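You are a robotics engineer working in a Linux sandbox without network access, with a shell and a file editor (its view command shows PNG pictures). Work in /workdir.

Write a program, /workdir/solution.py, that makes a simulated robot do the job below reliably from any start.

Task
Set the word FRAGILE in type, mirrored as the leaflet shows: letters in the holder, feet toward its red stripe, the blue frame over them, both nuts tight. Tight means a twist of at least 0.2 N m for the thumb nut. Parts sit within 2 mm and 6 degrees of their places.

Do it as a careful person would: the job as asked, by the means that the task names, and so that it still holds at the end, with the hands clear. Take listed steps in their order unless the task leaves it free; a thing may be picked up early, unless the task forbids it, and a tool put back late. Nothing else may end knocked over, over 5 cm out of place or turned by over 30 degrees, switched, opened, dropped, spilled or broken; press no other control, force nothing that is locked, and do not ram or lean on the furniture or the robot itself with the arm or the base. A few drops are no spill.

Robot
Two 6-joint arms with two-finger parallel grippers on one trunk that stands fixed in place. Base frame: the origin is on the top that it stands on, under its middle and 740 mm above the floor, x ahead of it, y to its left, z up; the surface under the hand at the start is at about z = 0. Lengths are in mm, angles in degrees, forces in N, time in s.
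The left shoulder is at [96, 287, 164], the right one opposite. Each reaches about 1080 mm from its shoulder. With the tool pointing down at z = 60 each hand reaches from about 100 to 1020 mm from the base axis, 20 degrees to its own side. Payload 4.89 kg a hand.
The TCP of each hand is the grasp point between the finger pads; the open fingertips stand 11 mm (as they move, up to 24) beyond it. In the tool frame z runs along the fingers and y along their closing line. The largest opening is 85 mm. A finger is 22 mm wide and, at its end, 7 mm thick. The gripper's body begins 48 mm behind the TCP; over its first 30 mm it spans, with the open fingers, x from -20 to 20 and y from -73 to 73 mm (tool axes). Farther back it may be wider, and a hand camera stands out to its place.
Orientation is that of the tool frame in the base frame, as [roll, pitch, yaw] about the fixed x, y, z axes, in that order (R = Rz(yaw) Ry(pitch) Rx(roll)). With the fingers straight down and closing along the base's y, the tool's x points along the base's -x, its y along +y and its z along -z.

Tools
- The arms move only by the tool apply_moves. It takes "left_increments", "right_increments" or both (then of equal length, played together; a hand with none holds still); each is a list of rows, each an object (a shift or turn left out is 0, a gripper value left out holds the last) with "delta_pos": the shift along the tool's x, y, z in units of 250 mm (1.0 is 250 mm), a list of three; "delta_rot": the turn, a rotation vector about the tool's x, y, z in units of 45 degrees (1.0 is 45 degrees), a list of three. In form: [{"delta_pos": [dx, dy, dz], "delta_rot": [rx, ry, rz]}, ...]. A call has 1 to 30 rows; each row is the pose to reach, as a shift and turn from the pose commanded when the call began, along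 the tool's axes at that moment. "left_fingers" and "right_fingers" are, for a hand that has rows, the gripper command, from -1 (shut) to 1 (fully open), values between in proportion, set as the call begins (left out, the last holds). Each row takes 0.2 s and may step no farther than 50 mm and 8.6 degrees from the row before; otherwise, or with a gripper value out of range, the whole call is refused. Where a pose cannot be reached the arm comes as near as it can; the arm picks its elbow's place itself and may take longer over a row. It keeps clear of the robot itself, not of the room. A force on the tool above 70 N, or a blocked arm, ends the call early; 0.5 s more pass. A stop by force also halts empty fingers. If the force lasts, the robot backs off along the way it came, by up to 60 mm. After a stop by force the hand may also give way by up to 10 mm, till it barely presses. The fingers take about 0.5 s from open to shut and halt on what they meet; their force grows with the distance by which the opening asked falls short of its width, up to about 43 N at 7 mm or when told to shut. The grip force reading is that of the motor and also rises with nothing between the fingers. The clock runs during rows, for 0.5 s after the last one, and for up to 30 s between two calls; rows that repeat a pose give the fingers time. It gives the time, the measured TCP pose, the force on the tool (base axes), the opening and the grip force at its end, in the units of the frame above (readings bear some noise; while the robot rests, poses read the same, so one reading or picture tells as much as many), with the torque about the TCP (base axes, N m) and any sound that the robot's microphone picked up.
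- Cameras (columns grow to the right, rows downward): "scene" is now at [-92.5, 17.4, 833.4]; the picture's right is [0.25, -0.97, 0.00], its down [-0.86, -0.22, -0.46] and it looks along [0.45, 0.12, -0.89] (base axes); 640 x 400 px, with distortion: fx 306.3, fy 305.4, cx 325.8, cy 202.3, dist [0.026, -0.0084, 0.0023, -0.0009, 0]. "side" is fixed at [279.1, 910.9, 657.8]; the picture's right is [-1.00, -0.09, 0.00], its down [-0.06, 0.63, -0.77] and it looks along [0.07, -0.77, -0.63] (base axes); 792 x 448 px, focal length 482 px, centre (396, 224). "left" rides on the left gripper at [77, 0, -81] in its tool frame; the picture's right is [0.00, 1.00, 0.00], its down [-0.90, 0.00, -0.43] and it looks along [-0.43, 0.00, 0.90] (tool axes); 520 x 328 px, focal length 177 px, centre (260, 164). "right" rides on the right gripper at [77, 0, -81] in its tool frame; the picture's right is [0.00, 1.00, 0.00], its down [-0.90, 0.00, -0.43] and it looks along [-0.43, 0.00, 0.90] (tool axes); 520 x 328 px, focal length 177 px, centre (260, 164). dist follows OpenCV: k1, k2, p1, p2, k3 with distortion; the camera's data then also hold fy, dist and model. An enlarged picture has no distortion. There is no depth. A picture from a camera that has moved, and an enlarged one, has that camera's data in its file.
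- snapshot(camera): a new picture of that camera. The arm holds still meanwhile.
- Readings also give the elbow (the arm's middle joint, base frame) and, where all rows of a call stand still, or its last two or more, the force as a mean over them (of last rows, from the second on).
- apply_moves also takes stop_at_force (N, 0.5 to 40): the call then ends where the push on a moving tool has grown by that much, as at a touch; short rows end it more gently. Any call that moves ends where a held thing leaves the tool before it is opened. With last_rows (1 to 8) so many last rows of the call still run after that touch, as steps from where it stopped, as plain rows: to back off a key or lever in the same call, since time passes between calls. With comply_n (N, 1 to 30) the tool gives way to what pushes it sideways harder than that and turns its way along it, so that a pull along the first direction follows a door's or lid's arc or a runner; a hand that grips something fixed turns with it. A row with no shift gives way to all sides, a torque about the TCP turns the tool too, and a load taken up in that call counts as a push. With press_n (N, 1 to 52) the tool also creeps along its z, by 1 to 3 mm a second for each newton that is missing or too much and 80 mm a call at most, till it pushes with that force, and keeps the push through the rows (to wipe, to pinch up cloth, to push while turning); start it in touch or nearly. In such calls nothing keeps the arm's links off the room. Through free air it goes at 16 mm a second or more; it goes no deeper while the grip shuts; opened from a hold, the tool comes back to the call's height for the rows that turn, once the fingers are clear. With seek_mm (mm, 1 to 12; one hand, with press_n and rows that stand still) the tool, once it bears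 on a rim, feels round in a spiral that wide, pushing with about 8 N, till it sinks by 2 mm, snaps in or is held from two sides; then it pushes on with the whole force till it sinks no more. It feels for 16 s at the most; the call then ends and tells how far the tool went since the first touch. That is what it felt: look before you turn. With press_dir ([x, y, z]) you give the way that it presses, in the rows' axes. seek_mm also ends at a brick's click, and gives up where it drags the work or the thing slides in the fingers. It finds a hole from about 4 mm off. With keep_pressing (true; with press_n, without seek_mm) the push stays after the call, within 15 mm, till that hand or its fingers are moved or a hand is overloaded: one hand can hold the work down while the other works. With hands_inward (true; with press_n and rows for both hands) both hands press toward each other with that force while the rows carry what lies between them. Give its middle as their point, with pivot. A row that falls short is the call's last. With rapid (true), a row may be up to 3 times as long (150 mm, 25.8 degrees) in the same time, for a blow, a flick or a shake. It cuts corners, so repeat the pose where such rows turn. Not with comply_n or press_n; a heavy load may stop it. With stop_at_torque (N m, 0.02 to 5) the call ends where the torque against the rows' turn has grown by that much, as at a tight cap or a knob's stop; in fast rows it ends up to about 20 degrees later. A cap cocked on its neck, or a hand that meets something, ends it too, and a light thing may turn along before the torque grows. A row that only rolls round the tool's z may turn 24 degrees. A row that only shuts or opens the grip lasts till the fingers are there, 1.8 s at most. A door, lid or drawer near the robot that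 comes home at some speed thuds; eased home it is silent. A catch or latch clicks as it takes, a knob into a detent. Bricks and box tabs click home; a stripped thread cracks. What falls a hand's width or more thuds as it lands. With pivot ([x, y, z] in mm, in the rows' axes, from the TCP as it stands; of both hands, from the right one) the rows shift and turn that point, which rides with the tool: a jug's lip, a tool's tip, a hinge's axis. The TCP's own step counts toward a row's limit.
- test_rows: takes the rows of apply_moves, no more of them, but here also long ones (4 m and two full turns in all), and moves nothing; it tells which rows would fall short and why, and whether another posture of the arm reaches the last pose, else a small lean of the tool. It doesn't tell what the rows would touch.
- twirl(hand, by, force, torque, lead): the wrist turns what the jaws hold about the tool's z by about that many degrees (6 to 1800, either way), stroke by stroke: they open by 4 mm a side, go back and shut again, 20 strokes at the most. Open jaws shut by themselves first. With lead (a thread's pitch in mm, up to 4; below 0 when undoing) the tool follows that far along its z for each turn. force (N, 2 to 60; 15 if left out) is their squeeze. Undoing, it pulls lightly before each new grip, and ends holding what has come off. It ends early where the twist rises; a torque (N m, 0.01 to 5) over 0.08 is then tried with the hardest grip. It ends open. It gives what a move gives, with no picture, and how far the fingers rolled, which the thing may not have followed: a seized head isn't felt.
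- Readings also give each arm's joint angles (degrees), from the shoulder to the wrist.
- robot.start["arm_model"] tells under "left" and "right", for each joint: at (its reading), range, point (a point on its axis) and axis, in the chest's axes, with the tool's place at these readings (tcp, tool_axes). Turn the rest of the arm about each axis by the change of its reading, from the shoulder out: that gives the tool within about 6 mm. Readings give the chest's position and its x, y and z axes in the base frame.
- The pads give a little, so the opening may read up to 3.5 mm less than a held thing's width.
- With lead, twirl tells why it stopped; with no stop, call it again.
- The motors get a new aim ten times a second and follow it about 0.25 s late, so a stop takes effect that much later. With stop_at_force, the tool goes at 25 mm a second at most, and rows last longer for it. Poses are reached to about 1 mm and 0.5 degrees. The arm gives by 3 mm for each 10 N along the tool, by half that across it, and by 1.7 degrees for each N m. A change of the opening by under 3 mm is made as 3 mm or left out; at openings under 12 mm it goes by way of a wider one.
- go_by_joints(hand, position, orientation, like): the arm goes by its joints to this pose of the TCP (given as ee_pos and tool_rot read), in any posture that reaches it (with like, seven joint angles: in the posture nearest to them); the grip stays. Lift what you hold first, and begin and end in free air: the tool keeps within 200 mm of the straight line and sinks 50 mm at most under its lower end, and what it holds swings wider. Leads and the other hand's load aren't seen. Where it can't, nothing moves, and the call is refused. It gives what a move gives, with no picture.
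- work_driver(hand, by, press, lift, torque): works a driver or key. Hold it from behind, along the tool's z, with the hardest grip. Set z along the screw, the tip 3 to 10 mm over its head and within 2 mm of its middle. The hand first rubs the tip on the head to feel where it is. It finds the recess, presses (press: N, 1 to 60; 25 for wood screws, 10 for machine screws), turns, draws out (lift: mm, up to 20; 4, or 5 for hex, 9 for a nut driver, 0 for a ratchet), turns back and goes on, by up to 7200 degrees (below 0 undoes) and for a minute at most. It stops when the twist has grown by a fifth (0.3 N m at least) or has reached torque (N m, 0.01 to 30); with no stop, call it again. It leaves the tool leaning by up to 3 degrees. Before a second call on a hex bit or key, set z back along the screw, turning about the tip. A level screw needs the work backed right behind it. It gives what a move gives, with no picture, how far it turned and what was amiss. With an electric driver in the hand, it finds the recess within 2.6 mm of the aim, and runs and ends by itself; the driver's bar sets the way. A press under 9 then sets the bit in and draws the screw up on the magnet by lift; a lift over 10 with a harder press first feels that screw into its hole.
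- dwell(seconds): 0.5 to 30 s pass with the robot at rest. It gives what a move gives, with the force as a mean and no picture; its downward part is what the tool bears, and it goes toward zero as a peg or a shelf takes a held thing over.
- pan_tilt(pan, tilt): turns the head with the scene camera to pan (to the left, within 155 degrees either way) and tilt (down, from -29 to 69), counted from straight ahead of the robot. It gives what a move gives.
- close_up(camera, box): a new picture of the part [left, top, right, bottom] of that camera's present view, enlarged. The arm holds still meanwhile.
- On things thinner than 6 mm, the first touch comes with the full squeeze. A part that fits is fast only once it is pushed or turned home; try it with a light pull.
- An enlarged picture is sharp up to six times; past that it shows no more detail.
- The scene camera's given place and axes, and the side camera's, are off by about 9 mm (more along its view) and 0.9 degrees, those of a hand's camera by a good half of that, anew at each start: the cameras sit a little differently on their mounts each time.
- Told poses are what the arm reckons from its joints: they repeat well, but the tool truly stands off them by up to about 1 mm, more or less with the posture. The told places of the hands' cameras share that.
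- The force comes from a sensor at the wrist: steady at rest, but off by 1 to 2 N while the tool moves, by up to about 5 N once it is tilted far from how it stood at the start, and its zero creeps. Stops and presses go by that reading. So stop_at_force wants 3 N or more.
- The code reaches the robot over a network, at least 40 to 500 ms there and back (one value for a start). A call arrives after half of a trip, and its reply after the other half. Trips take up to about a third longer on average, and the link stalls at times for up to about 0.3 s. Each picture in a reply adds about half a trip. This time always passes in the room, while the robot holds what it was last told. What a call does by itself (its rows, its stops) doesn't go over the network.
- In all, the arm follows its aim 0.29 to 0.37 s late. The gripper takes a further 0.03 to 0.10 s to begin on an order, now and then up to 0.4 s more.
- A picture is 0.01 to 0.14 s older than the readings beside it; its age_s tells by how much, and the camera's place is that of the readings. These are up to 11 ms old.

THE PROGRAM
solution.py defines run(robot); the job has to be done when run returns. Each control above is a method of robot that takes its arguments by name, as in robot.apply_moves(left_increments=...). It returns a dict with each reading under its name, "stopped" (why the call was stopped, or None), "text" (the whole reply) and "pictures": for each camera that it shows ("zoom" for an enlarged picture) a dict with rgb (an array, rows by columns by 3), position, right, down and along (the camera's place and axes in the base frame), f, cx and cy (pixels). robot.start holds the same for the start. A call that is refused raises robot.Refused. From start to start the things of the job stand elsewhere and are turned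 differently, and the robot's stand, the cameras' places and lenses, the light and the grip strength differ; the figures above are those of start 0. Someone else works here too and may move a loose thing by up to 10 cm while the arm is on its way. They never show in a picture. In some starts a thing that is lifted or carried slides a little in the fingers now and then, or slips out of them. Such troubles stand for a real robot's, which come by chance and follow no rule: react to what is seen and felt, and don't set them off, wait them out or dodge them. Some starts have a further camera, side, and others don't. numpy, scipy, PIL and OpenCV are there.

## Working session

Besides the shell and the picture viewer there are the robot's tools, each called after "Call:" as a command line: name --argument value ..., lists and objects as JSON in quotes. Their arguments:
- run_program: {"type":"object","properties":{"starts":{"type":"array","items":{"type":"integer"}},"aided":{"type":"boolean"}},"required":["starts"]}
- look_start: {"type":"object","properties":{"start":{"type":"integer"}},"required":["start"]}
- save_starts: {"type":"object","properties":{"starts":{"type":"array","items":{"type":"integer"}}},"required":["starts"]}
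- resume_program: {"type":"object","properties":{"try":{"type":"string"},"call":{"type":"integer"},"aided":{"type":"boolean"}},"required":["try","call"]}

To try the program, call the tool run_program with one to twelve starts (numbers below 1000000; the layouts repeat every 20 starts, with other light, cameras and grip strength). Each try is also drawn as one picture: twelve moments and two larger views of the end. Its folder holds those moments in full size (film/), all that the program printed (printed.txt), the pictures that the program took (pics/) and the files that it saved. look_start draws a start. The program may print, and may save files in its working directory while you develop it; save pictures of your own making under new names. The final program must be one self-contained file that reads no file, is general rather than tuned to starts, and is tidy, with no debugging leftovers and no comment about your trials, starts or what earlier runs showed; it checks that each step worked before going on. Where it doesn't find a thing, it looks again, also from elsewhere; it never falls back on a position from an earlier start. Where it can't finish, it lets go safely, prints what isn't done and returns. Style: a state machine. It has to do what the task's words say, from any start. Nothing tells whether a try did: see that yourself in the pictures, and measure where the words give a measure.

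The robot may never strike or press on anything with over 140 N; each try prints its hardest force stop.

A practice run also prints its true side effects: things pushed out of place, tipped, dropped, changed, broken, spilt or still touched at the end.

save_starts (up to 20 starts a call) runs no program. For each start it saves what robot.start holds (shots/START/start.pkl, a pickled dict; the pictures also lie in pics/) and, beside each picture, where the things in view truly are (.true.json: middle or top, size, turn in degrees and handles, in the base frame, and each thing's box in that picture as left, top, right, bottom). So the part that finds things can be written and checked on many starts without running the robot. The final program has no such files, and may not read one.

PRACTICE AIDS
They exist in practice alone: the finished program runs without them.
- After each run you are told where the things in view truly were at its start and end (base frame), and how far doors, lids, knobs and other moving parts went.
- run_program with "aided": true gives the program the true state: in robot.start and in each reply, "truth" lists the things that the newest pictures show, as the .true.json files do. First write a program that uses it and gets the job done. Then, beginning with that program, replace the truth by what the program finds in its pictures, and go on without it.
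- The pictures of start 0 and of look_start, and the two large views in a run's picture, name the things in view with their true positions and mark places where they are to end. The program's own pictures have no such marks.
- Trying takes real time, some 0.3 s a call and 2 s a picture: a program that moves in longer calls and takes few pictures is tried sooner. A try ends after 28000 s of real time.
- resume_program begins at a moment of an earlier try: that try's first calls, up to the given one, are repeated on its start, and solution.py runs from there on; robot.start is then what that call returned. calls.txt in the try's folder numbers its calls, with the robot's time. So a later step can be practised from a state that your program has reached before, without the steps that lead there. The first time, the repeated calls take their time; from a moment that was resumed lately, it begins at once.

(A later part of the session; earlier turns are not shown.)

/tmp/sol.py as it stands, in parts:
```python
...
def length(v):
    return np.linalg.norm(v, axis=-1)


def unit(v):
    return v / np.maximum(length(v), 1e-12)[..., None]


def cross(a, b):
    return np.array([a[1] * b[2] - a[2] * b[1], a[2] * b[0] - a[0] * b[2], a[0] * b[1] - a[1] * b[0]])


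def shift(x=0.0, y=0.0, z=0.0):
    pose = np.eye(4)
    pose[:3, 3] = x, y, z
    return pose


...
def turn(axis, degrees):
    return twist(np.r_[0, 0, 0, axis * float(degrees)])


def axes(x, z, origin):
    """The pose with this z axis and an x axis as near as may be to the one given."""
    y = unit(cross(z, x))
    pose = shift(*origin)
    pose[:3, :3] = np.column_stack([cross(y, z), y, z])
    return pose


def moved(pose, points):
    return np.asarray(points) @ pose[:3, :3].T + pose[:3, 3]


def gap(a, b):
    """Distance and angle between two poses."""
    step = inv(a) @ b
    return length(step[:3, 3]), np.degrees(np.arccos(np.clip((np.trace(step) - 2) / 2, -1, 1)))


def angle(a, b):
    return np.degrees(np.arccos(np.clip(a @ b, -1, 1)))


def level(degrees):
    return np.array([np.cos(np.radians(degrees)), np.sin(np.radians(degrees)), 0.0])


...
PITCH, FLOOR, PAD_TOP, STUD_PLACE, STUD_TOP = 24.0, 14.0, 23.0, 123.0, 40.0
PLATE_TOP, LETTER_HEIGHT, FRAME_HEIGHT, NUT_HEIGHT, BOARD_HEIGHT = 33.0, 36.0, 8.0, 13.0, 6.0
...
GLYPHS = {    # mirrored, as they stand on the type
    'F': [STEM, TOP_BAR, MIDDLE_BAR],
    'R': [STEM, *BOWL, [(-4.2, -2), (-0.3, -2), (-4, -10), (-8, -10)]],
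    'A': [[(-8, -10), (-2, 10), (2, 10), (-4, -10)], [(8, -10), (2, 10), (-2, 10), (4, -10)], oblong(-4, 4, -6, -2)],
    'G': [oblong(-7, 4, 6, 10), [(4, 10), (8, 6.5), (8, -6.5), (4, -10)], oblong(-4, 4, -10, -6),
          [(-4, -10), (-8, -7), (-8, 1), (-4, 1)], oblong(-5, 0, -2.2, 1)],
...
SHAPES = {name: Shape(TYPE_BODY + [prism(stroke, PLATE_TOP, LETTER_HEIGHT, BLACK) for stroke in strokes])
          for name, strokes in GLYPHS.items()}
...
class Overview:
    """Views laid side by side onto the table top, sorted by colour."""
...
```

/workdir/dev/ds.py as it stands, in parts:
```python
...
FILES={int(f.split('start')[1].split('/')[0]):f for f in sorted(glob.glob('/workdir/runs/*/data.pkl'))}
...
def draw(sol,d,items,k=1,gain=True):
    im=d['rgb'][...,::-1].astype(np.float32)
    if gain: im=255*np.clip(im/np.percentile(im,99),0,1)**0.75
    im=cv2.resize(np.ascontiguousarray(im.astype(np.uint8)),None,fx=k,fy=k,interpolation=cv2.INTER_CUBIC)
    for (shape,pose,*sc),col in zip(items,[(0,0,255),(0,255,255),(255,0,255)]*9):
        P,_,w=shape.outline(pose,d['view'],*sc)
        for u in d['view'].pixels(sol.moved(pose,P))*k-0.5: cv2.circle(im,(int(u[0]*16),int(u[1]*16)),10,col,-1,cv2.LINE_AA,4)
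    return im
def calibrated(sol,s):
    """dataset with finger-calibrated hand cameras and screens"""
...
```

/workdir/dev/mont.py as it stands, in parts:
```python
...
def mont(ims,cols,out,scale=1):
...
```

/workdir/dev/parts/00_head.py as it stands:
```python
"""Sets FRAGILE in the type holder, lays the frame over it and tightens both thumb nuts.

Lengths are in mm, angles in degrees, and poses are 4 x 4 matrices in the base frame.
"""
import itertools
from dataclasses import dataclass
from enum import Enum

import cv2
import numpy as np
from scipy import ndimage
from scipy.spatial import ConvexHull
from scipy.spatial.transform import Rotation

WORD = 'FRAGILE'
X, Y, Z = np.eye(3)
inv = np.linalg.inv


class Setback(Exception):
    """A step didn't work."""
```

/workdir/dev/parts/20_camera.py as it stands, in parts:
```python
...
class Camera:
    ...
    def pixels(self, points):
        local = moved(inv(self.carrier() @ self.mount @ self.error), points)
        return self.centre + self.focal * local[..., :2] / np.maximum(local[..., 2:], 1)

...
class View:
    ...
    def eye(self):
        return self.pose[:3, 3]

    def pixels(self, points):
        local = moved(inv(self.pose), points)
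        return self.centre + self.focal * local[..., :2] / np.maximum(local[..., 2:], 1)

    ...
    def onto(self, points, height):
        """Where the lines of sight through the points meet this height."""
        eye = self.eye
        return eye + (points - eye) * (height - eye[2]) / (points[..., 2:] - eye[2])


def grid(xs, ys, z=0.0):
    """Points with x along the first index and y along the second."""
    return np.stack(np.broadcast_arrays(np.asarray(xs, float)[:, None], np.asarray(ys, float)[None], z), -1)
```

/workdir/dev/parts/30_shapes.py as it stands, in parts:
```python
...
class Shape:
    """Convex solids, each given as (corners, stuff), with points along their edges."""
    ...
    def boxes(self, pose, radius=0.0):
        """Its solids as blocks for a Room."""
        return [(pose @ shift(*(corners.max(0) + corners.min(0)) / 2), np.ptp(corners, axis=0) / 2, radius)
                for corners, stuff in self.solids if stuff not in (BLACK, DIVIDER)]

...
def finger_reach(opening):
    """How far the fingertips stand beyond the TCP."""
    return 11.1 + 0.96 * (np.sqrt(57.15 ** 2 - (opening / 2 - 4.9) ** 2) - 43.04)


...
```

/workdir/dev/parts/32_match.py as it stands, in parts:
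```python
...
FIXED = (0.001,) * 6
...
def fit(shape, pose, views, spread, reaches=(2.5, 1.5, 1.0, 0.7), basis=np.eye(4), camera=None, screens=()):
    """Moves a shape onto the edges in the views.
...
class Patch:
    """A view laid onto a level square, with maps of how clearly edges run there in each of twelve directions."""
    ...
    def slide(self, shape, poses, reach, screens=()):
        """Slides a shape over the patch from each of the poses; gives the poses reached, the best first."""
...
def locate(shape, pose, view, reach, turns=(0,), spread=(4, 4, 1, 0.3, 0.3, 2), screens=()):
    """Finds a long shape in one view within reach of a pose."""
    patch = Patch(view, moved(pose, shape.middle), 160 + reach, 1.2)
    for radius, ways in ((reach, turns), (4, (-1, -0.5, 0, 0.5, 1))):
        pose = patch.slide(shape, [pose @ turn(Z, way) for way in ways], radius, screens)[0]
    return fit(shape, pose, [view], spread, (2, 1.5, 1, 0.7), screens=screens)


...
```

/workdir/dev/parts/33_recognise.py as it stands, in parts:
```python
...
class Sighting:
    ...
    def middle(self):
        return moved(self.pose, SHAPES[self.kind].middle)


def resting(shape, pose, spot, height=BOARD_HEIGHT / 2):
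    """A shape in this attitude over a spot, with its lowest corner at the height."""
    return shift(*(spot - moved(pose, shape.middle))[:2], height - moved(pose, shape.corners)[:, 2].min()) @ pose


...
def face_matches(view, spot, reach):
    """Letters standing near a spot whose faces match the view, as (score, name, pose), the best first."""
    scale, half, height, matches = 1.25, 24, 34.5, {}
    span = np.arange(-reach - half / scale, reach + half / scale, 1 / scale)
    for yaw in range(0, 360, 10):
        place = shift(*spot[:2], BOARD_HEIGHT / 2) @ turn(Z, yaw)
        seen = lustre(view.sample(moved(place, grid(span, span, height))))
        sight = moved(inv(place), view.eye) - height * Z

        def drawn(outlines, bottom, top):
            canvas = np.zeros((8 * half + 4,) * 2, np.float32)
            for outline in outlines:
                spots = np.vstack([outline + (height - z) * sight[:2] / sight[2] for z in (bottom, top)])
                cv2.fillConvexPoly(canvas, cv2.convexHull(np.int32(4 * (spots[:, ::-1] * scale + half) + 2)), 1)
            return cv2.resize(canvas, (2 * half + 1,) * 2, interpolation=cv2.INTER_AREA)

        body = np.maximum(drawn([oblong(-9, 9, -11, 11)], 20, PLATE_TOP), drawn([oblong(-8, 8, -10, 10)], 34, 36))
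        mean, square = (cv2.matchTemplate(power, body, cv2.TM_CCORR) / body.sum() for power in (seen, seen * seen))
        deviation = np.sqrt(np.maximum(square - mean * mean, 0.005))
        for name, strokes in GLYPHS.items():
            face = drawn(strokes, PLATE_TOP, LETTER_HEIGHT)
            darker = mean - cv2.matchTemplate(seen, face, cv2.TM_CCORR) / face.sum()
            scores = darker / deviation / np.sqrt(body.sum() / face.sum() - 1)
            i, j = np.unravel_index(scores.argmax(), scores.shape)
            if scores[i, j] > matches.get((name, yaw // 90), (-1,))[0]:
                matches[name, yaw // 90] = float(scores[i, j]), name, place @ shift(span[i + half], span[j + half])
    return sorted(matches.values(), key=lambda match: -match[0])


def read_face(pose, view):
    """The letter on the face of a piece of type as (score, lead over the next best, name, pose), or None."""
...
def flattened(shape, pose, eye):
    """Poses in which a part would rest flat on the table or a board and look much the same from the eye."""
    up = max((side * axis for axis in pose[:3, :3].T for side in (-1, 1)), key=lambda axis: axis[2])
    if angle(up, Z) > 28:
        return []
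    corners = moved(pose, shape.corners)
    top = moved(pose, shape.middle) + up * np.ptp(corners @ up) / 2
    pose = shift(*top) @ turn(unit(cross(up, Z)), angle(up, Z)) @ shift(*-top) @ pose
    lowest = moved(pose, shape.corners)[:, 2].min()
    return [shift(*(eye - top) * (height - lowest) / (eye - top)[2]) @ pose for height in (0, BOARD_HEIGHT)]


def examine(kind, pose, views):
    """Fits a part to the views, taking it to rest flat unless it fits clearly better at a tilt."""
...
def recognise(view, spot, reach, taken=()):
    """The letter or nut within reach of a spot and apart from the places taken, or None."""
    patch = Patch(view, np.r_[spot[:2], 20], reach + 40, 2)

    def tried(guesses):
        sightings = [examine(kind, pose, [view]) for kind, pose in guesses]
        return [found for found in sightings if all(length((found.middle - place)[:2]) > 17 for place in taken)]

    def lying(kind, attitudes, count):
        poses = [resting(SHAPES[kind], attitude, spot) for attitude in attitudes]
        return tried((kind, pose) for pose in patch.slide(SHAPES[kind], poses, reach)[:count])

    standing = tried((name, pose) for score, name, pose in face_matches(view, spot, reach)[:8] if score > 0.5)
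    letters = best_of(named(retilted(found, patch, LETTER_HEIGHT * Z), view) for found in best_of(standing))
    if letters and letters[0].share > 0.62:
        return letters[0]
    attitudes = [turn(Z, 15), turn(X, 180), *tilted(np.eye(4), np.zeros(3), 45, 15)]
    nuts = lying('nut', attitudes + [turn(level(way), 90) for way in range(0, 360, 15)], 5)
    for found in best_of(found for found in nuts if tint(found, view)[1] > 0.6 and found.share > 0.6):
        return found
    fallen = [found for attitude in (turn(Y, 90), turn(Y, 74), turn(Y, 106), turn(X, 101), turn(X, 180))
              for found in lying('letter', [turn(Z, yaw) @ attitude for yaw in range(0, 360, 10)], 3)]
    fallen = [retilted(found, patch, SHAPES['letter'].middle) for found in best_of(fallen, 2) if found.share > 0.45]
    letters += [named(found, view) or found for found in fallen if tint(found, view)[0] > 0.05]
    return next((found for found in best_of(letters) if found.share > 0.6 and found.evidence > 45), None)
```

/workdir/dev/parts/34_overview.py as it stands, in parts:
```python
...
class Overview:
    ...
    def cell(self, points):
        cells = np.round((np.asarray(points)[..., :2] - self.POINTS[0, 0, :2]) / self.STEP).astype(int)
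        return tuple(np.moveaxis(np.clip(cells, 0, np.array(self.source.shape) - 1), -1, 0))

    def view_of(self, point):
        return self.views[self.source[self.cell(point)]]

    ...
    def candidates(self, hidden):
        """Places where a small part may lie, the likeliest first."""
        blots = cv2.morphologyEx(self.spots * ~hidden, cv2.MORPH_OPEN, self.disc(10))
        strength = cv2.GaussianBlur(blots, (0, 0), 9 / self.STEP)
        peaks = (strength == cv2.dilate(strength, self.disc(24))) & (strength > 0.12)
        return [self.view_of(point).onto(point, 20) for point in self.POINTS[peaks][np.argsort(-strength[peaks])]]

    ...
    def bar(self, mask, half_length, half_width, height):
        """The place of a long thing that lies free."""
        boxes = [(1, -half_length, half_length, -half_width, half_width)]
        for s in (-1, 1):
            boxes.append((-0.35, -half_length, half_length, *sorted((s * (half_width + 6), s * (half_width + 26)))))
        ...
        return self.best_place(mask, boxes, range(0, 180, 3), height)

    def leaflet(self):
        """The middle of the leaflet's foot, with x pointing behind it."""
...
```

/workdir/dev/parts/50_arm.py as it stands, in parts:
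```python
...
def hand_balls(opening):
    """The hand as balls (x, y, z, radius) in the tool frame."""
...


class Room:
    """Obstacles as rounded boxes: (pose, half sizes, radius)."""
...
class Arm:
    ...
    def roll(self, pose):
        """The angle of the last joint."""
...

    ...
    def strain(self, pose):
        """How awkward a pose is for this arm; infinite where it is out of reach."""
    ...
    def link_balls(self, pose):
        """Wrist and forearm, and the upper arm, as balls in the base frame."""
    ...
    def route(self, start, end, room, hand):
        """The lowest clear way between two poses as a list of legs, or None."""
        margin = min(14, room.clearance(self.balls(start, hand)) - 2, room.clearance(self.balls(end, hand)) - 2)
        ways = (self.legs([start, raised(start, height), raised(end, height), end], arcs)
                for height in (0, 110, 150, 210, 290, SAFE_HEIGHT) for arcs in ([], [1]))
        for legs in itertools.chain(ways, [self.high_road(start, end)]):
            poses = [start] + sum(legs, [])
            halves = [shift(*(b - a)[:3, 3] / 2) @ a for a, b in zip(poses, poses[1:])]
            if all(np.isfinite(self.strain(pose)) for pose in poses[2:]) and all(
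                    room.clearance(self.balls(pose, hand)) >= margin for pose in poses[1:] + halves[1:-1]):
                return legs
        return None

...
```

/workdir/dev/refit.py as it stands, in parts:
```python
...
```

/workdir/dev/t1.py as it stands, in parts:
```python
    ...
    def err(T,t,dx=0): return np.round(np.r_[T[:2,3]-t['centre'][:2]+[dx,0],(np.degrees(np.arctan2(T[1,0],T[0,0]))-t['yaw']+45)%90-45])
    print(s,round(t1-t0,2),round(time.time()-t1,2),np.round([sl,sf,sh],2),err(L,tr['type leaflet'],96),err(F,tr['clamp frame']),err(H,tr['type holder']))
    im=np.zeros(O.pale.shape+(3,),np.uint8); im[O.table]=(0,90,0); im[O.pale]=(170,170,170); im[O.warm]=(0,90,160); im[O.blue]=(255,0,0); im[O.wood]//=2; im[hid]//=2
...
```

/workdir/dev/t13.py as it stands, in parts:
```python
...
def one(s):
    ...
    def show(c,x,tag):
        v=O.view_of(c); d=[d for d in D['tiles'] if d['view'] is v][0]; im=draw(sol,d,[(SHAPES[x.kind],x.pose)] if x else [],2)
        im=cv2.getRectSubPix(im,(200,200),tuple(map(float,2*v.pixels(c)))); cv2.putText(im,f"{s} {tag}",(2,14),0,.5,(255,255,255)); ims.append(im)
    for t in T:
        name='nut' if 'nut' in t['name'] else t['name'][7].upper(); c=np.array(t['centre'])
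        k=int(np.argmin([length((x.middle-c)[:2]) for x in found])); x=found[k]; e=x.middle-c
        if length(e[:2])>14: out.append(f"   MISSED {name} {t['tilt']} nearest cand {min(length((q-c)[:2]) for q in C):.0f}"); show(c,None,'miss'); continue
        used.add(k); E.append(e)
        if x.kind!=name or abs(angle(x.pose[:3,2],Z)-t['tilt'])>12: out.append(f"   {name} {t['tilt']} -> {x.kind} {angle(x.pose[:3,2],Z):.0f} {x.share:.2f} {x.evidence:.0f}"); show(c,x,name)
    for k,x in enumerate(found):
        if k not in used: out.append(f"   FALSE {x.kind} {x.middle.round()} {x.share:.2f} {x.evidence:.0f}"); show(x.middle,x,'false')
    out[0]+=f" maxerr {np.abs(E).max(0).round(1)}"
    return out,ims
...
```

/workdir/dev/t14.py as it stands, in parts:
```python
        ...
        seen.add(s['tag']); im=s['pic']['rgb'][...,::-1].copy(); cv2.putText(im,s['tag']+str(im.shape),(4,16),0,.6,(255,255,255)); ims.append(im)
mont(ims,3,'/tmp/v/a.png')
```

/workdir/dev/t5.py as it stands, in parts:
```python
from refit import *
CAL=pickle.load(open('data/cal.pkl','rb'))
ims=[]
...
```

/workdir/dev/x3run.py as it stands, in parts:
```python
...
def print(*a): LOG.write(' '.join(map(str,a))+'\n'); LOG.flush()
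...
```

```bash
cd /workdir/dev; python - <<'E'
def sub(f,a,b):
    s=open('parts/'+f).read(); assert a in s,(f,a); open('parts/'+f,'w').write(s.replace(a,b,1))
sub('50_arm.py','''        margin = min(14, room.clearance(self.balls(start, hand)) - 2, room.clearance(self.balls(end, hand)) - 2)
        ways''','''        ends = [(pose[:3, 3], room.clearance(self.balls(pose, hand)) - 1) for pose in (start, end)]

        def clear(pose):
            margin = min(12, *(least + 0.1 * length(pose[:3, 3] - place) for place, least in ends))
            return room.clearance(self.balls(pose, hand)) >= margin

        ways''')
sub('50_arm.py','''            if all(np.isfinite(self.strain(pose)) for pose in poses[2:]) and all(
                    room.clearance(self.balls(pose, hand)) >= margin for pose in poses[1:] + halves[1:-1]):
''','''            if all(np.isfinite(self.strain(pose)) for pose in poses[3:]) and all(map(clear, poses + halves)):
''')
# recognition on raised ground
sub('33_recognise.py','''def resting(shape, pose, spot, height=BOARD_HEIGHT / 2):
    """A shape in this attitude over a spot, with its lowest corner at the height."""
    return shift(*(spot - moved(pose, shape.middle))[:2], height - moved(pose, shape.corners)[:, 2].min()) @ pose
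''','''def resting(shape, pose, spot):
    """A shape in this attitude with its middle over a spot and its lowest corner level with it."""
    return shift(*(spot - moved(pose, shape.middle))[:2], spot[2] - moved(pose, shape.corners)[:, 2].min()) @ pose
''')
sub('33_recognise.py',"place = shift(*spot[:2], BOARD_HEIGHT / 2) @ turn(Z, yaw)","place = shift(*spot) @ turn(Z, yaw)")
sub('33_recognise.py','''    return [shift(*(eye - top) * (height - lowest) / (eye - top)[2]) @ pose for height in (0, BOARD_HEIGHT)]''',
'''    return [shift(*(eye - top) * (height - lowest) / (eye - top)[2]) @ pose
            for height in (0, BOARD_HEIGHT) if abs(height - lowest) < 12]''')
sub('33_recognise.py','''    """The letter or nut within reach of a spot and apart from the places taken, or None."""
    patch = Patch(view, np.r_[spot[:2], 20], reach + 40, 2)''','''    """The letter or nut that rests within reach of a spot and apart from the places taken, or None."""
    patch = Patch(view, spot + 17 * Z, reach + 40, 2)''')
sub('34_overview.py','''        return [self.view_of(point).onto(point, 20) for point in self.POINTS[peaks][np.argsort(-strength[peaks])]]''',
'''        return self.POINTS[peaks][np.argsort(-strength[peaks])]''')
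s=open('parts/33_recognise.py').read().rstrip('\n')+'\n\n\n'; open('parts/33_recognise.py','w').write(s)
E
cat >> parts/33_recognise.py <<'E'
def refit(part, views, reach):
    """A part looked for anew within reach of its pose in the last view and fitted to all of them, or None."""
    shape, view = SHAPES[part.kind], views[-1]
    if part.kind == 'frame':
        found = locate(shape, part.pose, view, reach, (-4, -2, 0, 2, 4), (4, 4, 8, 2, 2, 2))
        pose = fit(shape, found.pose, views, (3, 3, 3, 1, 1, 1)).pose
    else:
        pose = Patch(view, part.middle, reach + 40, 2).slide(shape, [part.pose], reach)[0]
        pose = examine(part.kind, pose, views).pose
    check = fit(shape, pose, [view], FIXED, (0.7,))
    return Sighting(part.kind, pose, check.share, check.evidence) if check.share > 0.4 else None


E
cat > parts/40_bench.py <<'E'
# ---------------------------------------------------------------- what lies where

NUTS, SPARES = ('first nut', 'second nut'), set(GLYPHS) - set(WORD)
PLACES = {name: shift((3 - k) * PITCH, 0, FLOOR) for k, name in enumerate(WORD)}
PLACES['frame'] = shift(z=PAD_TOP)
PLACES.update({label: shift(s * STUD_PLACE, 0, PAD_TOP + FRAME_HEIGHT) for label, s in zip(NUTS, (1, -1))})
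SYMMETRY = {'I': (0, 180), 'frame': (0, 180), 'nut': range(0, 360, 30)}
LEAFLET = [(x, y, z) for x, z in ((0, 0), (173, 266)) for y in (-210, 210)]
RISER_HEIGHT = 18.0


def kind_of(label):
    return label.split()[-1]


def seats(label):
    """The poses, in the holder's frame, in which a part is right in its place."""
    return [PLACES[label] @ turn(Z, way) for way in SYMMETRY.get(kind_of(label), (0,))]


def levelled(pose):
    return axes(pose[:3, 0], Z, pose[:3, 3] * (1, 1, 0))


class Bench:
    """What is known of the things on the table."""

    def __init__(self):
        self.holder = self.leaflet = self.risers = None
        self.assembly = SHAPES['holder']    # the holder with all that is fitted to it
        self.fitted = {}                    # poses in the holder's frame, by the labels of their places
        self.tight = set()
        self.loose = []
        self.unclear = []                   # spots where something may lie
        self.bare = []                      # spots of bare table

    @property
    def wanted(self):
        """The empty places of the step that is next."""
        steps = ([label for label in step if label not in self.fitted] for step in (WORD, ['frame'], NUTS))
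        return next(filter(None, steps), [])

    def labels(self, part):
        return [label for label in self.wanted if kind_of(label) == part.kind]

    def needs(self, part):
        if part.kind == 'letter':
            return set(self.wanted) & set(WORD) and SPARES <= {other.kind for other in self.loose}
        return self.labels(part)

    def record(self, label, pose):
        """Notes a part as fitted at this pose in the holder's frame, or with None as missing."""
        self.fitted = {key: value for key, value in {**self.fitted, label: pose}.items() if value is not None}
        self.tight &= set(self.fitted)
        solids = [solid for key, value in self.fitted.items() for solid in SHAPES[kind_of(key)].placed(value)]
        self.assembly = Shape(SHAPES['holder'].solids + solids, 3.0)

    def screens(self, but=None):
        return [(SHAPES[kind_of(label)], self.holder @ pose) for label, pose in self.fitted.items() if label != but]

    def taken(self):
        """The middles of the small parts that are known."""
        return [moved(pose, shape.middle) for shape, pose in self.screens() if shape is not SHAPES['frame']] + [
            part.middle for part in self.loose if part.kind != 'frame']

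    def replace(self, old, new):
        self.loose = [part for part in self.loose if part is not old] + ([new] if new else [])

    def ground(self, point):
        """About how high a part would rest there."""
        x, y, _ = np.abs(moved(inv(self.holder), point))
        return (PAD_TOP + FRAME_HEIGHT if 'frame' in self.fitted else 17) if x < 140 and y < 30 else BOARD_HEIGHT / 2

    def blocks(self, floor, without=None, assembly=True, doubt=6.0):
        """Everything on the table as blocks for a Room, over a floor of this height."""
        blocks = [(shift(z=floor - 500), (3000, 3000, 500), 0),
                  (shift(-40, 0, 300), (20, 0, 500), 50),    # the mast of the robot's head
                  (self.leaflet @ turn(Y, -57) @ shift(160, 0, -100), (160, 210, 100), doubt),
                  (self.leaflet @ shift(750), (500, 3000, 3000), doubt)]    # the wall behind the leaflet
        if self.risers is not None:
            blocks += [(self.risers @ shift(s * 93), (14, 34, RISER_HEIGHT), 0) for s in (-1, 1)]
        if assembly and self.holder is not None:
            blocks += self.assembly.boxes(self.holder, 1)
        return blocks + [box for part in self.loose if part is not without for box in SHAPES[part.kind].boxes(part.pose, 1)]

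    def find_leaflet(self, overview):
        """Gives the part of the table that the leaflet hides."""
        score, self.leaflet = overview.leaflet()
        if score < 0.3:
            raise Setback("the leaflet wasn't found")
        return overview.covered(moved(self.leaflet, LEAFLET), 6)

    def sight_holder(self, overview):
        """The holder's pose as the overview shows it, perhaps end for end."""
        hidden = self.find_leaflet(overview)
        mask = overview.blue if 'frame' in self.fitted else overview.pale
        guesses = [levelled(overview.bar(mask & ~hidden, 140, 30, self.assembly.middle[2])[1])]
        guesses += [] if self.holder is None else [self.holder]
        return max((locate(self.assembly, guess, overview.view_of(guess[:3, 3]), 12, (-3, -1.5, 0, 1.5, 3),
                           (5, 5, 10, 0.01, 0.01, 2)) for guess in guesses), key=lambda found: found.share).pose

    def list_parts(self, overview):
        """Finds the loose parts, the spots that stay unclear and the bare table."""
        hidden, self.loose, self.unclear = self.find_leaflet(overview), [], []
        for shape, pose in self.screens():
            hidden |= overview.covered(moved(pose, shape.corners), 4)
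        score, pose = overview.bar(overview.blue & ~hidden, 136, 24, RISER_HEIGHT + 4)
        if 'frame' not in self.fitted and score > 0.4:
            self.loose.append(Sighting('frame', shift(z=RISER_HEIGHT) @ pose, 0, 0))
            self.risers = pose if self.risers is None else self.risers
        tried = []
        while len(tried) < 40:
            points = [point for point in overview.candidates(hidden) if all(length(point - old) > 12 for old in tried)]
            if not points:
                break
            tried.append(points[0])
            view = overview.view_of(points[0])
            ground = self.ground(view.onto(points[0], 30))
            spot = view.onto(points[0], ground + 17) - 17 * Z
            part = recognise(view, spot, 26, self.taken())
            if part:
                self.loose.append(part)
                hidden |= overview.covered(moved(part.pose, SHAPES[part.kind].corners), 3)
            else:
                self.unclear.append(spot)
        spots = grid(range(120, 600, 20), range(-300, 420, 20))[..., :].reshape(-1, 3)
        bare = ndimage.uniform_filter(np.float32(overview.table), int(64 / overview.STEP))
        self.bare = spots[bare[overview.cell(spots)] > 0.98]

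    def seated(self, label, views):
        """The pose of a part in the holder's frame if the views show it in its place, else None."""
        kind = kind_of(label)
        heights = (0, 3, 6) if kind == 'nut' else (0,)
        starts = [shift(z=z) @ self.holder @ self.fitted.get(label, PLACES[label]) for z in heights]
        screens = self.screens(but=label) + [(SHAPES['holder'], self.holder)]
        found = max((fit(SHAPES[kind], start, views, (1.5, 1.5, 1.2, 1.5, 1.5, 8 if kind == 'nut' else 2), screens=screens)
                     for start in starts), key=lambda found: found.share)
        pose = inv(self.holder) @ found.pose
        offset = np.abs(pose[:3, 3] - PLACES[label][:3, 3])
        if kind in WORD:
            faces = filter(None, (read_face(found.pose, view) for view in views))
            _, _, name, facing = max(faces, key=lambda face: face[0], default=(0, 0, None, None))
            if name != kind or gap(facing, found.pose)[1] > 90:
                return None
        level_enough = angle(pose[:3, 2], Z) < (1.2 if kind == 'frame' else 5)
        placed = offset[:2].max() < 2 and offset[2] < 2 + heights[-1] and level_enough
        return pose if found.share > 0.45 and placed else None


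E
cat > parts/60_plan.py <<'E'
# ---------------------------------------------------------------- choosing a grip

STANDOFF = 75.0    # how far back along the fingers an approach begins
HOVER = 62.0       # the height at which a part's underside is carried
CLUTTER = 44.0     # the height of the loose parts
SLACK = 15.0       # how much wider than a part the fingers open


@dataclass
class Faces:
    """Two opposite faces by which a part can be held."""
    across: np.ndarray
    width: float
    half: float      # half their breadth
    bottom: float
    top: float
    middle: float    # the height at which they are taken
    depth: float     # how far the fingertips reach past that
    least: float     # the area that a pad has to cover

    def covered(self, grip, bottom, top):
        """The area under a pad, between two heights."""
        points = grid(np.arange(0.5 - self.half, self.half), np.arange(bottom + 0.5, top))
        points = points[..., :1] * cross(Z, self.across) + points[..., 1:2] * Z
        x, _, z = moved(inv(grip), points).T
        return np.sum(np.abs(x) < np.minimum(11, 8 + finger_reach(self.width) - z), where=z < finger_reach(self.width))


def faces_of(part):
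    if part.kind == 'frame':
        return [Faces(Y, 47.8, 30, 0, FRAME_HEIGHT, 4, 2.5, 90)]
    if part.kind != 'nut':
        return [Faces(Y, 24.8, 10.3, 9.5, 31, 23, 9, 130), Faces(X, 20.6, 12.4, 0, 31, 22, 9, 130)]
    up = part.pose[2, :3]
    ways = [unit(cross(up, Z))] if 8 < angle(up, Z) < 172 else [level(way) for way in range(15, 180, 30)]
    return [Faces(way, 25.1, 3.5, 4, NUT_HEIGHT, 8.5, 5.5, 30) for way in ways]


@dataclass
class Plan:
    arm: Arm
    part: Sighting
    faces: Faces
    grip: np.ndarray           # the tool's pose in the part's frame
    cost: float
    goal: np.ndarray = None    # where the part is to go
    label: str = None          # its place in the holder, or None if it is set down for a new grip

    @property
    def grasp(self):
        return self.part.pose @ self.grip

    @property
    def standoff(self):
        return self.grasp @ shift(z=-STANDOFF)

    def over(self, pose):
        """The tool's pose that holds the part over this pose of it, at carrying height."""
        lowest = moved(pose, SHAPES[self.part.kind].corners)[:, 2].min()
        return shift(z=max(HOVER - lowest, 20)) @ pose @ self.grip

    def balls(self):
        """The hand with the part in it."""
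        points = moved(inv(self.grip), SHAPES[self.part.kind].points[::7])
        return np.vstack([hand_balls(self.faces.width), np.c_[points, np.ones(len(points))]])


class Planner:
    def __init__(self, bench, arms):
        self.bench, self.arms = bench, arms
        self.failures = []    # arm, tool pose and added cost of grips that didn't work

    def room(self, arm, floor, **choice):
        blocks = self.bench.blocks(floor, **choice)
        for other in self.arms:
            blocks.append((shift(*other.shoulder) @ shift(z=-80), (0, 0, 80), 80))
            if other is not arm:
                blocks += [(shift(*ball[:3]), (0, 0, 0), ball[3]) for ball in np.vstack(other.link_balls(other.parking))]
        return Room(blocks)

    def effort(self, arm, pose):
        """The cost of a pose, counting the way there and earlier failures near it."""
        switch = 1.5 * (arm.parked and not all(other.parked for other in self.arms))
        failures = sum(cost for other, old, cost in self.failures if other is arm and max(gap(old, pose)) < 9)
        return arm.strain(pose) + switch + abs(arm.roll(pose) - arm.roll(arm.aim)) / 250 + failures

    def grips(self, part, floor, leans):
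        """Grips as (faces, pose, cost) whose fingertips stay above the floor."""
        up = part.pose[2, :3]
        for faces, lean in itertools.product(faces_of(part), leans):
            along = turn(faces.across, lean)[:3, :3] @ -Z
            rise = up - faces.across * (up @ faces.across)
            if angle(-along, up) > 66:
                continue
            grip = axes(cross(faces.across, along), along,
                        faces.middle * Z + (faces.depth - finger_reach(faces.width)) * along)
            tips = np.vstack([hand_balls(faces.width + slack)[:36, :3] for slack in (0, SLACK)])
            if faces.bottom > 8:
                grip = shift(z=max(0, faces.bottom + 0.5 - moved(grip, tips)[:, 2].min())) @ grip
            grip = shift(*rise / (rise @ up) * max(0, floor - moved(part.pose @ grip, tips)[:, 2].min())) @ grip
            area = faces.covered(grip, faces.bottom, faces.top)
            if area >= faces.least and not (faces.bottom > 8 and faces.covered(grip, -1, faces.bottom - 0.5)):
                for way in (0, 180):
                    yield faces, grip @ turn(Z, way), 2 * faces.least / area

    def picks(self, part, floor, leans):
        """Plans, as yet without a goal, by which an arm gets a part off the table; the best first."""
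        plans = []
        rooms = [self.room(arm, floor - 2.1, without=part) for arm in self.arms]
        for (faces, grip, cost), (arm, room) in itertools.product(self.grips(part, floor, leans), zip(self.arms, rooms)):
            plan, hand = Plan(arm, part, faces, grip, cost), hand_balls(faces.width + SLACK)
            plan.cost += self.effort(arm, plan.grasp) + arm.strain(plan.standoff) / 2
            if np.isfinite(plan.cost):
                clearance = min(room.clearance(arm.balls(plan.grasp @ shift(z=-back), hand))
                                for back in (0, 12, 25, 45, STANDOFF))
                plans += [plan] * int(clearance >= 2)
        return sorted(plans, key=lambda plan: plan.cost)

    def into_holder(self, part, floor):
        """The best plan that takes a part straight to its place, or None."""
        plans = []
        for plan in self.picks(part, floor, [0]):
            if part.kind != 'nut' and abs(plan.faces.across @ Y) < 0.9:
                continue
            arm, hand = plan.arm, hand_balls(plan.faces.width + SLACK)
            room = self.room(arm, 0, without=part, assembly=False)
            for label in self.bench.labels(part):
                for goal in (self.bench.holder @ seat for seat in seats(label)):
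                    pose = goal @ plan.grip
                    cost = plan.cost + arm.strain(pose) + abs(arm.roll(pose) - arm.roll(plan.grasp)) / 250
                    cost += length((goal - part.pose)[:3, 3]) / 500
                    if cost < min([other.cost for other in plans], default=np.inf) and room.clearance(
                            arm.balls(pose, hand)) > 3:
                        plans.append(replace(plan, cost=cost, goal=goal, label=label))
        return plans[-1] if plans else None

    def free_spots(self, part):
        """Spots on the bare table with room all round, near the part and apart from each other."""
        room, spots = Room(self.bench.blocks(-200, without=part)), []
        ranked = [(max(0, 75 - room.clearance(np.array([[*spot[:2], 20, 0]]))), spot) for spot in self.bench.bare]
        for crowding, spot in sorted(ranked, key=lambda item: 8 * item[0] + length(item[1] - part.middle)):
            if crowding < 35 and all(length(spot - other) > 55 for other in spots):
                spots.append(spot)
        return spots[:10]

    def set_downs(self, plan, attitude, spots):
        """The plan with each of its best goals on the bare table, in this attitude."""
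        arm, plans = plan.arm, []
        if angle((attitude @ plan.grip)[:3, 2], -Z) > 66:
            return
        for (rank, spot), yaw in itertools.product(enumerate(spots), range(0, 360, 30)):
            goal = resting(SHAPES[plan.part.kind], turn(Z, yaw) @ attitude, spot)
            pose = goal @ plan.grip
            cost = arm.strain(pose) + abs(arm.roll(pose) - arm.roll(plan.grasp)) / 120 + rank / 6
            plans += [replace(plan, cost=plan.cost + cost + 10, goal=goal)] * int(np.isfinite(cost))
        room, hand = self.room(arm, -1.5, without=plan.part), hand_balls(plan.faces.width + SLACK)
        for plan in sorted(plans, key=lambda plan: plan.cost)[:40]:
            if all(room.clearance(arm.balls(plan.goal @ plan.grip @ shift(z=-back), hand)) > 2 for back in (0, 25, 50)):
                yield plan

    def by_stages(self, part, floor, stages):
        """The best plan that sets a part down from where it gets to its place with fewer stages, or None."""
        spots, plans = self.free_spots(part), []
        for plan in self.picks(part, floor, range(-165, 181, 15)):
            attitudes = [np.eye(4)] if stages == 1 else [turn(plan.faces.across, way) for way in (-90, 90)]
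            if len(plans) < 16:
                plans += [option for attitude in attitudes
                          for option in itertools.islice(self.set_downs(plan, attitude, spots), 2)]
        for plan in sorted(plans, key=lambda plan: plan.cost):
            staged = replace(part, pose=plan.goal)
            self.bench.replace(part, staged)
            onward = (part.kind == 'letter' and stages == 1) or self.plan(staged, stages - 1)
            self.bench.replace(staged, part)
            if onward:
                return plan
        return None

    def plan(self, part, stages):
        """A plan that needs this many stops on the table, or None. The fingertips stay above the boards if they can."""
        if stages and part.kind == 'frame':
            return None
        lowest = moved(part.pose, SHAPES[part.kind].corners)[:, 2].min()
        for floor in (BOARD_HEIGHT + 1, 1.5)[:1 + (lowest < 3)]:
            plan = self.by_stages(part, floor, stages) if stages else self.into_holder(part, floor)
            if plan:
                return plan
        return None

    def best(self, parts):
        for stages in range(3):
            plans = list(filter(None, (self.plan(part, stages) for part in parts)))
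            if plans:
                return min(plans, key=lambda plan: plan.cost)
        return None


E
sed -i 's/from dataclasses import dataclass/from dataclasses import dataclass, replace/' parts/00_head.py
tail -c 200 parts/34_overview.py | cat -A | tail -4;  tail -c 100 parts/32_match.py | cat -A | tail -4
```

```text
        boxes = [(1, 0, 40, -205, 205), (-0.8, -36, -4, -205, 205), (-0.15, 0, 40, 225, 255), (-0.15, 0, 40, -255, -225)]$
        return self.best_place(self.pale, boxes, range(-40, 41, 2), 0)$
$
$
(points)[showing])$
    return np.median(np.array(tones) @ [1, -1, 0]) if len(tones) > 3 else None$
$
$
```

```bash
cd /workdir/dev; sed -i 's/^@dataclass$/@dataclass(eq=False)/' parts/*.py; cat > t15.py <<'E'
# head survey through Bench; saves benches for the planner test
from refit import *
from multiprocessing import Pool
cv2.setNumThreads(1)
CAL=pickle.load(open('data/cal.pkl','rb'))
def one(s):
    out=[];ims=[];E=[]
    D=calibrated(sol,s); V=[d['view'] for d in D['tiles']]; head=D['cams']['scene']; t0=time.time()
    B=Bench(); O=Overview(V); H=B.sight_holder(O); H0=CAL[s]['Hright']; sl=O.leaflet()[0]
    if H[:3,0]@H0[:3,0]<0: H=H@turn(Z,180)
    v=O.view_of(H[:3,3]); head.error=inv(v.told)@H0@inv(H)@v.pose
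    f2=fit(B.assembly,H0,V,FIXED,(2,1.5,1,1,.7,.7),camera=head); B.holder=levelled(H0)
    O=Overview(V); B.list_parts(O); found=B.loose
    T=[t for t in D['all'].values() if t['name'].startswith(('letter','thumb','clamp frame'))]; used=set()
    out.append(f"{s} share {f2.share:.2f} leaflet {sl:.2f} frame {O.bar(O.blue,136,24,22)[0]:.2f} unclear {len(B.unclear)} bare {len(B.bare)} t {time.time()-t0:.0f}")
    def show(c,x,tag):
        v=O.view_of(c); d=[d for d in D['tiles'] if d['view'] is v][0]; im=draw(sol,d,[(SHAPES[x.kind],x.pose)] if x else [],2)
        im=cv2.getRectSubPix(im,(160,160),tuple(map(float,2*v.pixels(c)))); cv2.putText(im,f"{s} {tag}",(2,14),0,.5,(255,255,255)); ims.append(im)
    for t in T:
        name='nut' if 'nut' in t['name'] else 'frame' if 'frame' in t['name'] else t['name'][7].upper(); c=np.array(t['centre'])
        k=int(np.argmin([length((x.middle-c)[:2]) for x in found])); x=found[k]; e=x.middle-c
        if length(e[:2])>14: out.append(f"   MISSED {name} {t['tilt']} nearest unclear {min(length((q-c)[:2]) for q in B.unclear):.0f}"); show(c,None,'miss'); continue
        used.add(k); E.append(e)
        if x.kind!=name or abs(angle(x.pose[:3,2],Z)-t['tilt'])>12: out.append(f"   {name} {t['tilt']} -> {x.kind} {angle(x.pose[:3,2],Z):.0f} {x.share:.2f} {x.evidence:.0f}")
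    for k,x in enumerate(found):
        if k not in used: out.append(f"   FALSE {x.kind} {x.middle.round()} {x.share:.2f} {x.evidence:.0f}"); show(x.middle,x,'false')
    for c in B.unclear: show(c+17*Z,None,'unclear')
    out[0]+=f" maxerr {np.abs(E).max(0).round(1)}"
    # precise parts from the hand views
    P=[x for x in found if x.kind=='frame']
    for t in T:
        name='nut' if 'nut' in t['name'] else t['name'][7].upper(); c=np.array(t['centre'])
        vs=[d['view'] for d in D['views'] if d['tag'].startswith(('letter','thumb')) and length(d['target']-c)<8]
        if 'frame' in t['name'] or not vs: continue
        x=recognise(vs[0],c*(1,1,0)+3*Z,14)
        if x and len(vs)>1: x=examine(x.kind,x.pose,vs)
        if x is None: out.append(f'   hand none {name}'); continue
        if x.kind=='letter': x.kind=name
        P.append(x)
    return out,ims,dict(holder=B.holder,leaflet=B.leaflet,risers=B.risers,bare=B.bare,loose=[(x.kind,x.pose) for x in P])
R=Pool(2).map(one,list(FILES)); ims=sum((r[1] for r in R),[]); print('\n'.join(sum((r[0] for r in R),[])))
pickle.dump({s:r[2] for s,r in zip(FILES,R)},open('data/benches.pkl','wb'))
mont(ims[:100],10,'/tmp/v/a.png')
E
export OMP_NUM_THREADS=1; rm -f /tmp/v/a.png; time python t15.py
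```

```text
101 share 0.80 leaflet 0.95 frame 0.52 unclear 13 bare 276 t 19 maxerr [5.4 2.2 6.2]
   A 90 -> letter 90 0.88 118
108 share 0.76 leaflet 0.94 frame 0.50 unclear 15 bare 210 t 21 maxerr [2.9 5.5 6.4]
   A 90 -> letter 90 0.80 111
110 share 0.77 leaflet 0.95 frame 0.53 unclear 7 bare 315 t 13 maxerr [5.2 4.9 6.4]
115 share 0.76 leaflet 0.94 frame 0.55 unclear 9 bare 292 t 14 maxerr [5.1 3.9 6.4]
100 share 0.76 leaflet 0.93 frame 0.52 unclear 11 bare 217 t 16 maxerr [2.6 3.1 6. ]
102 share 0.78 leaflet 0.95 frame 0.52 unclear 12 bare 216 t 18 maxerr [2.9 2.8 6. ]
   A 90 -> letter 92 0.83 90
103 share 0.79 leaflet 0.94 frame 0.53 unclear 8 bare 164 t 13 maxerr [4.1 2.1 6. ]
104 share 0.82 leaflet 0.95 frame 0.53 unclear 11 bare 177 t 16 maxerr [4.2 4.3 6.5]
105 share 0.74 leaflet 0.93 frame 0.53 unclear 10 bare 192 t 21 maxerr [4.  3.1 6.4]
   FALSE letter [329. 103.  16.] 0.74 61
   FALSE letter [338. -14.  22.] 0.73 58
   FALSE letter [327. 126.  16.] 0.78 67
   FALSE letter [334.  32.  22.] 0.68 55
   FALSE letter [332.  79.  16.] 0.72 56
   FALSE letter [331.  56.  22.] 0.70 55
   FALSE letter [339.   9.  16.] 0.71 56
106 share 0.81 leaflet 0.95 frame 0.52 unclear 9 bare 295 t 14 maxerr [3.5 3.9 6. ]
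   G 90 -> letter 90 0.87 120
107 share 0.80 leaflet 0.95 frame 0.55 unclear 9 bare 303 t 13 maxerr [2.9 1.8 6. ]
109 share 0.85 leaflet 0.95 frame 0.52 unclear 8 bare 271 t 12 maxerr [4.6 2.4 6.4]
111 share 0.77 leaflet 0.94 frame 0.52 unclear 12 bare 280 t 15 maxerr [3.6 2.6 6. ]
116 share 0.79 leaflet 0.95 frame 0.53 unclear 8 bare 271 t 12 maxerr [4.1 1.6 6.1]
real	2m59.459s
user	5m13.636s
sys	0m1.792s
```

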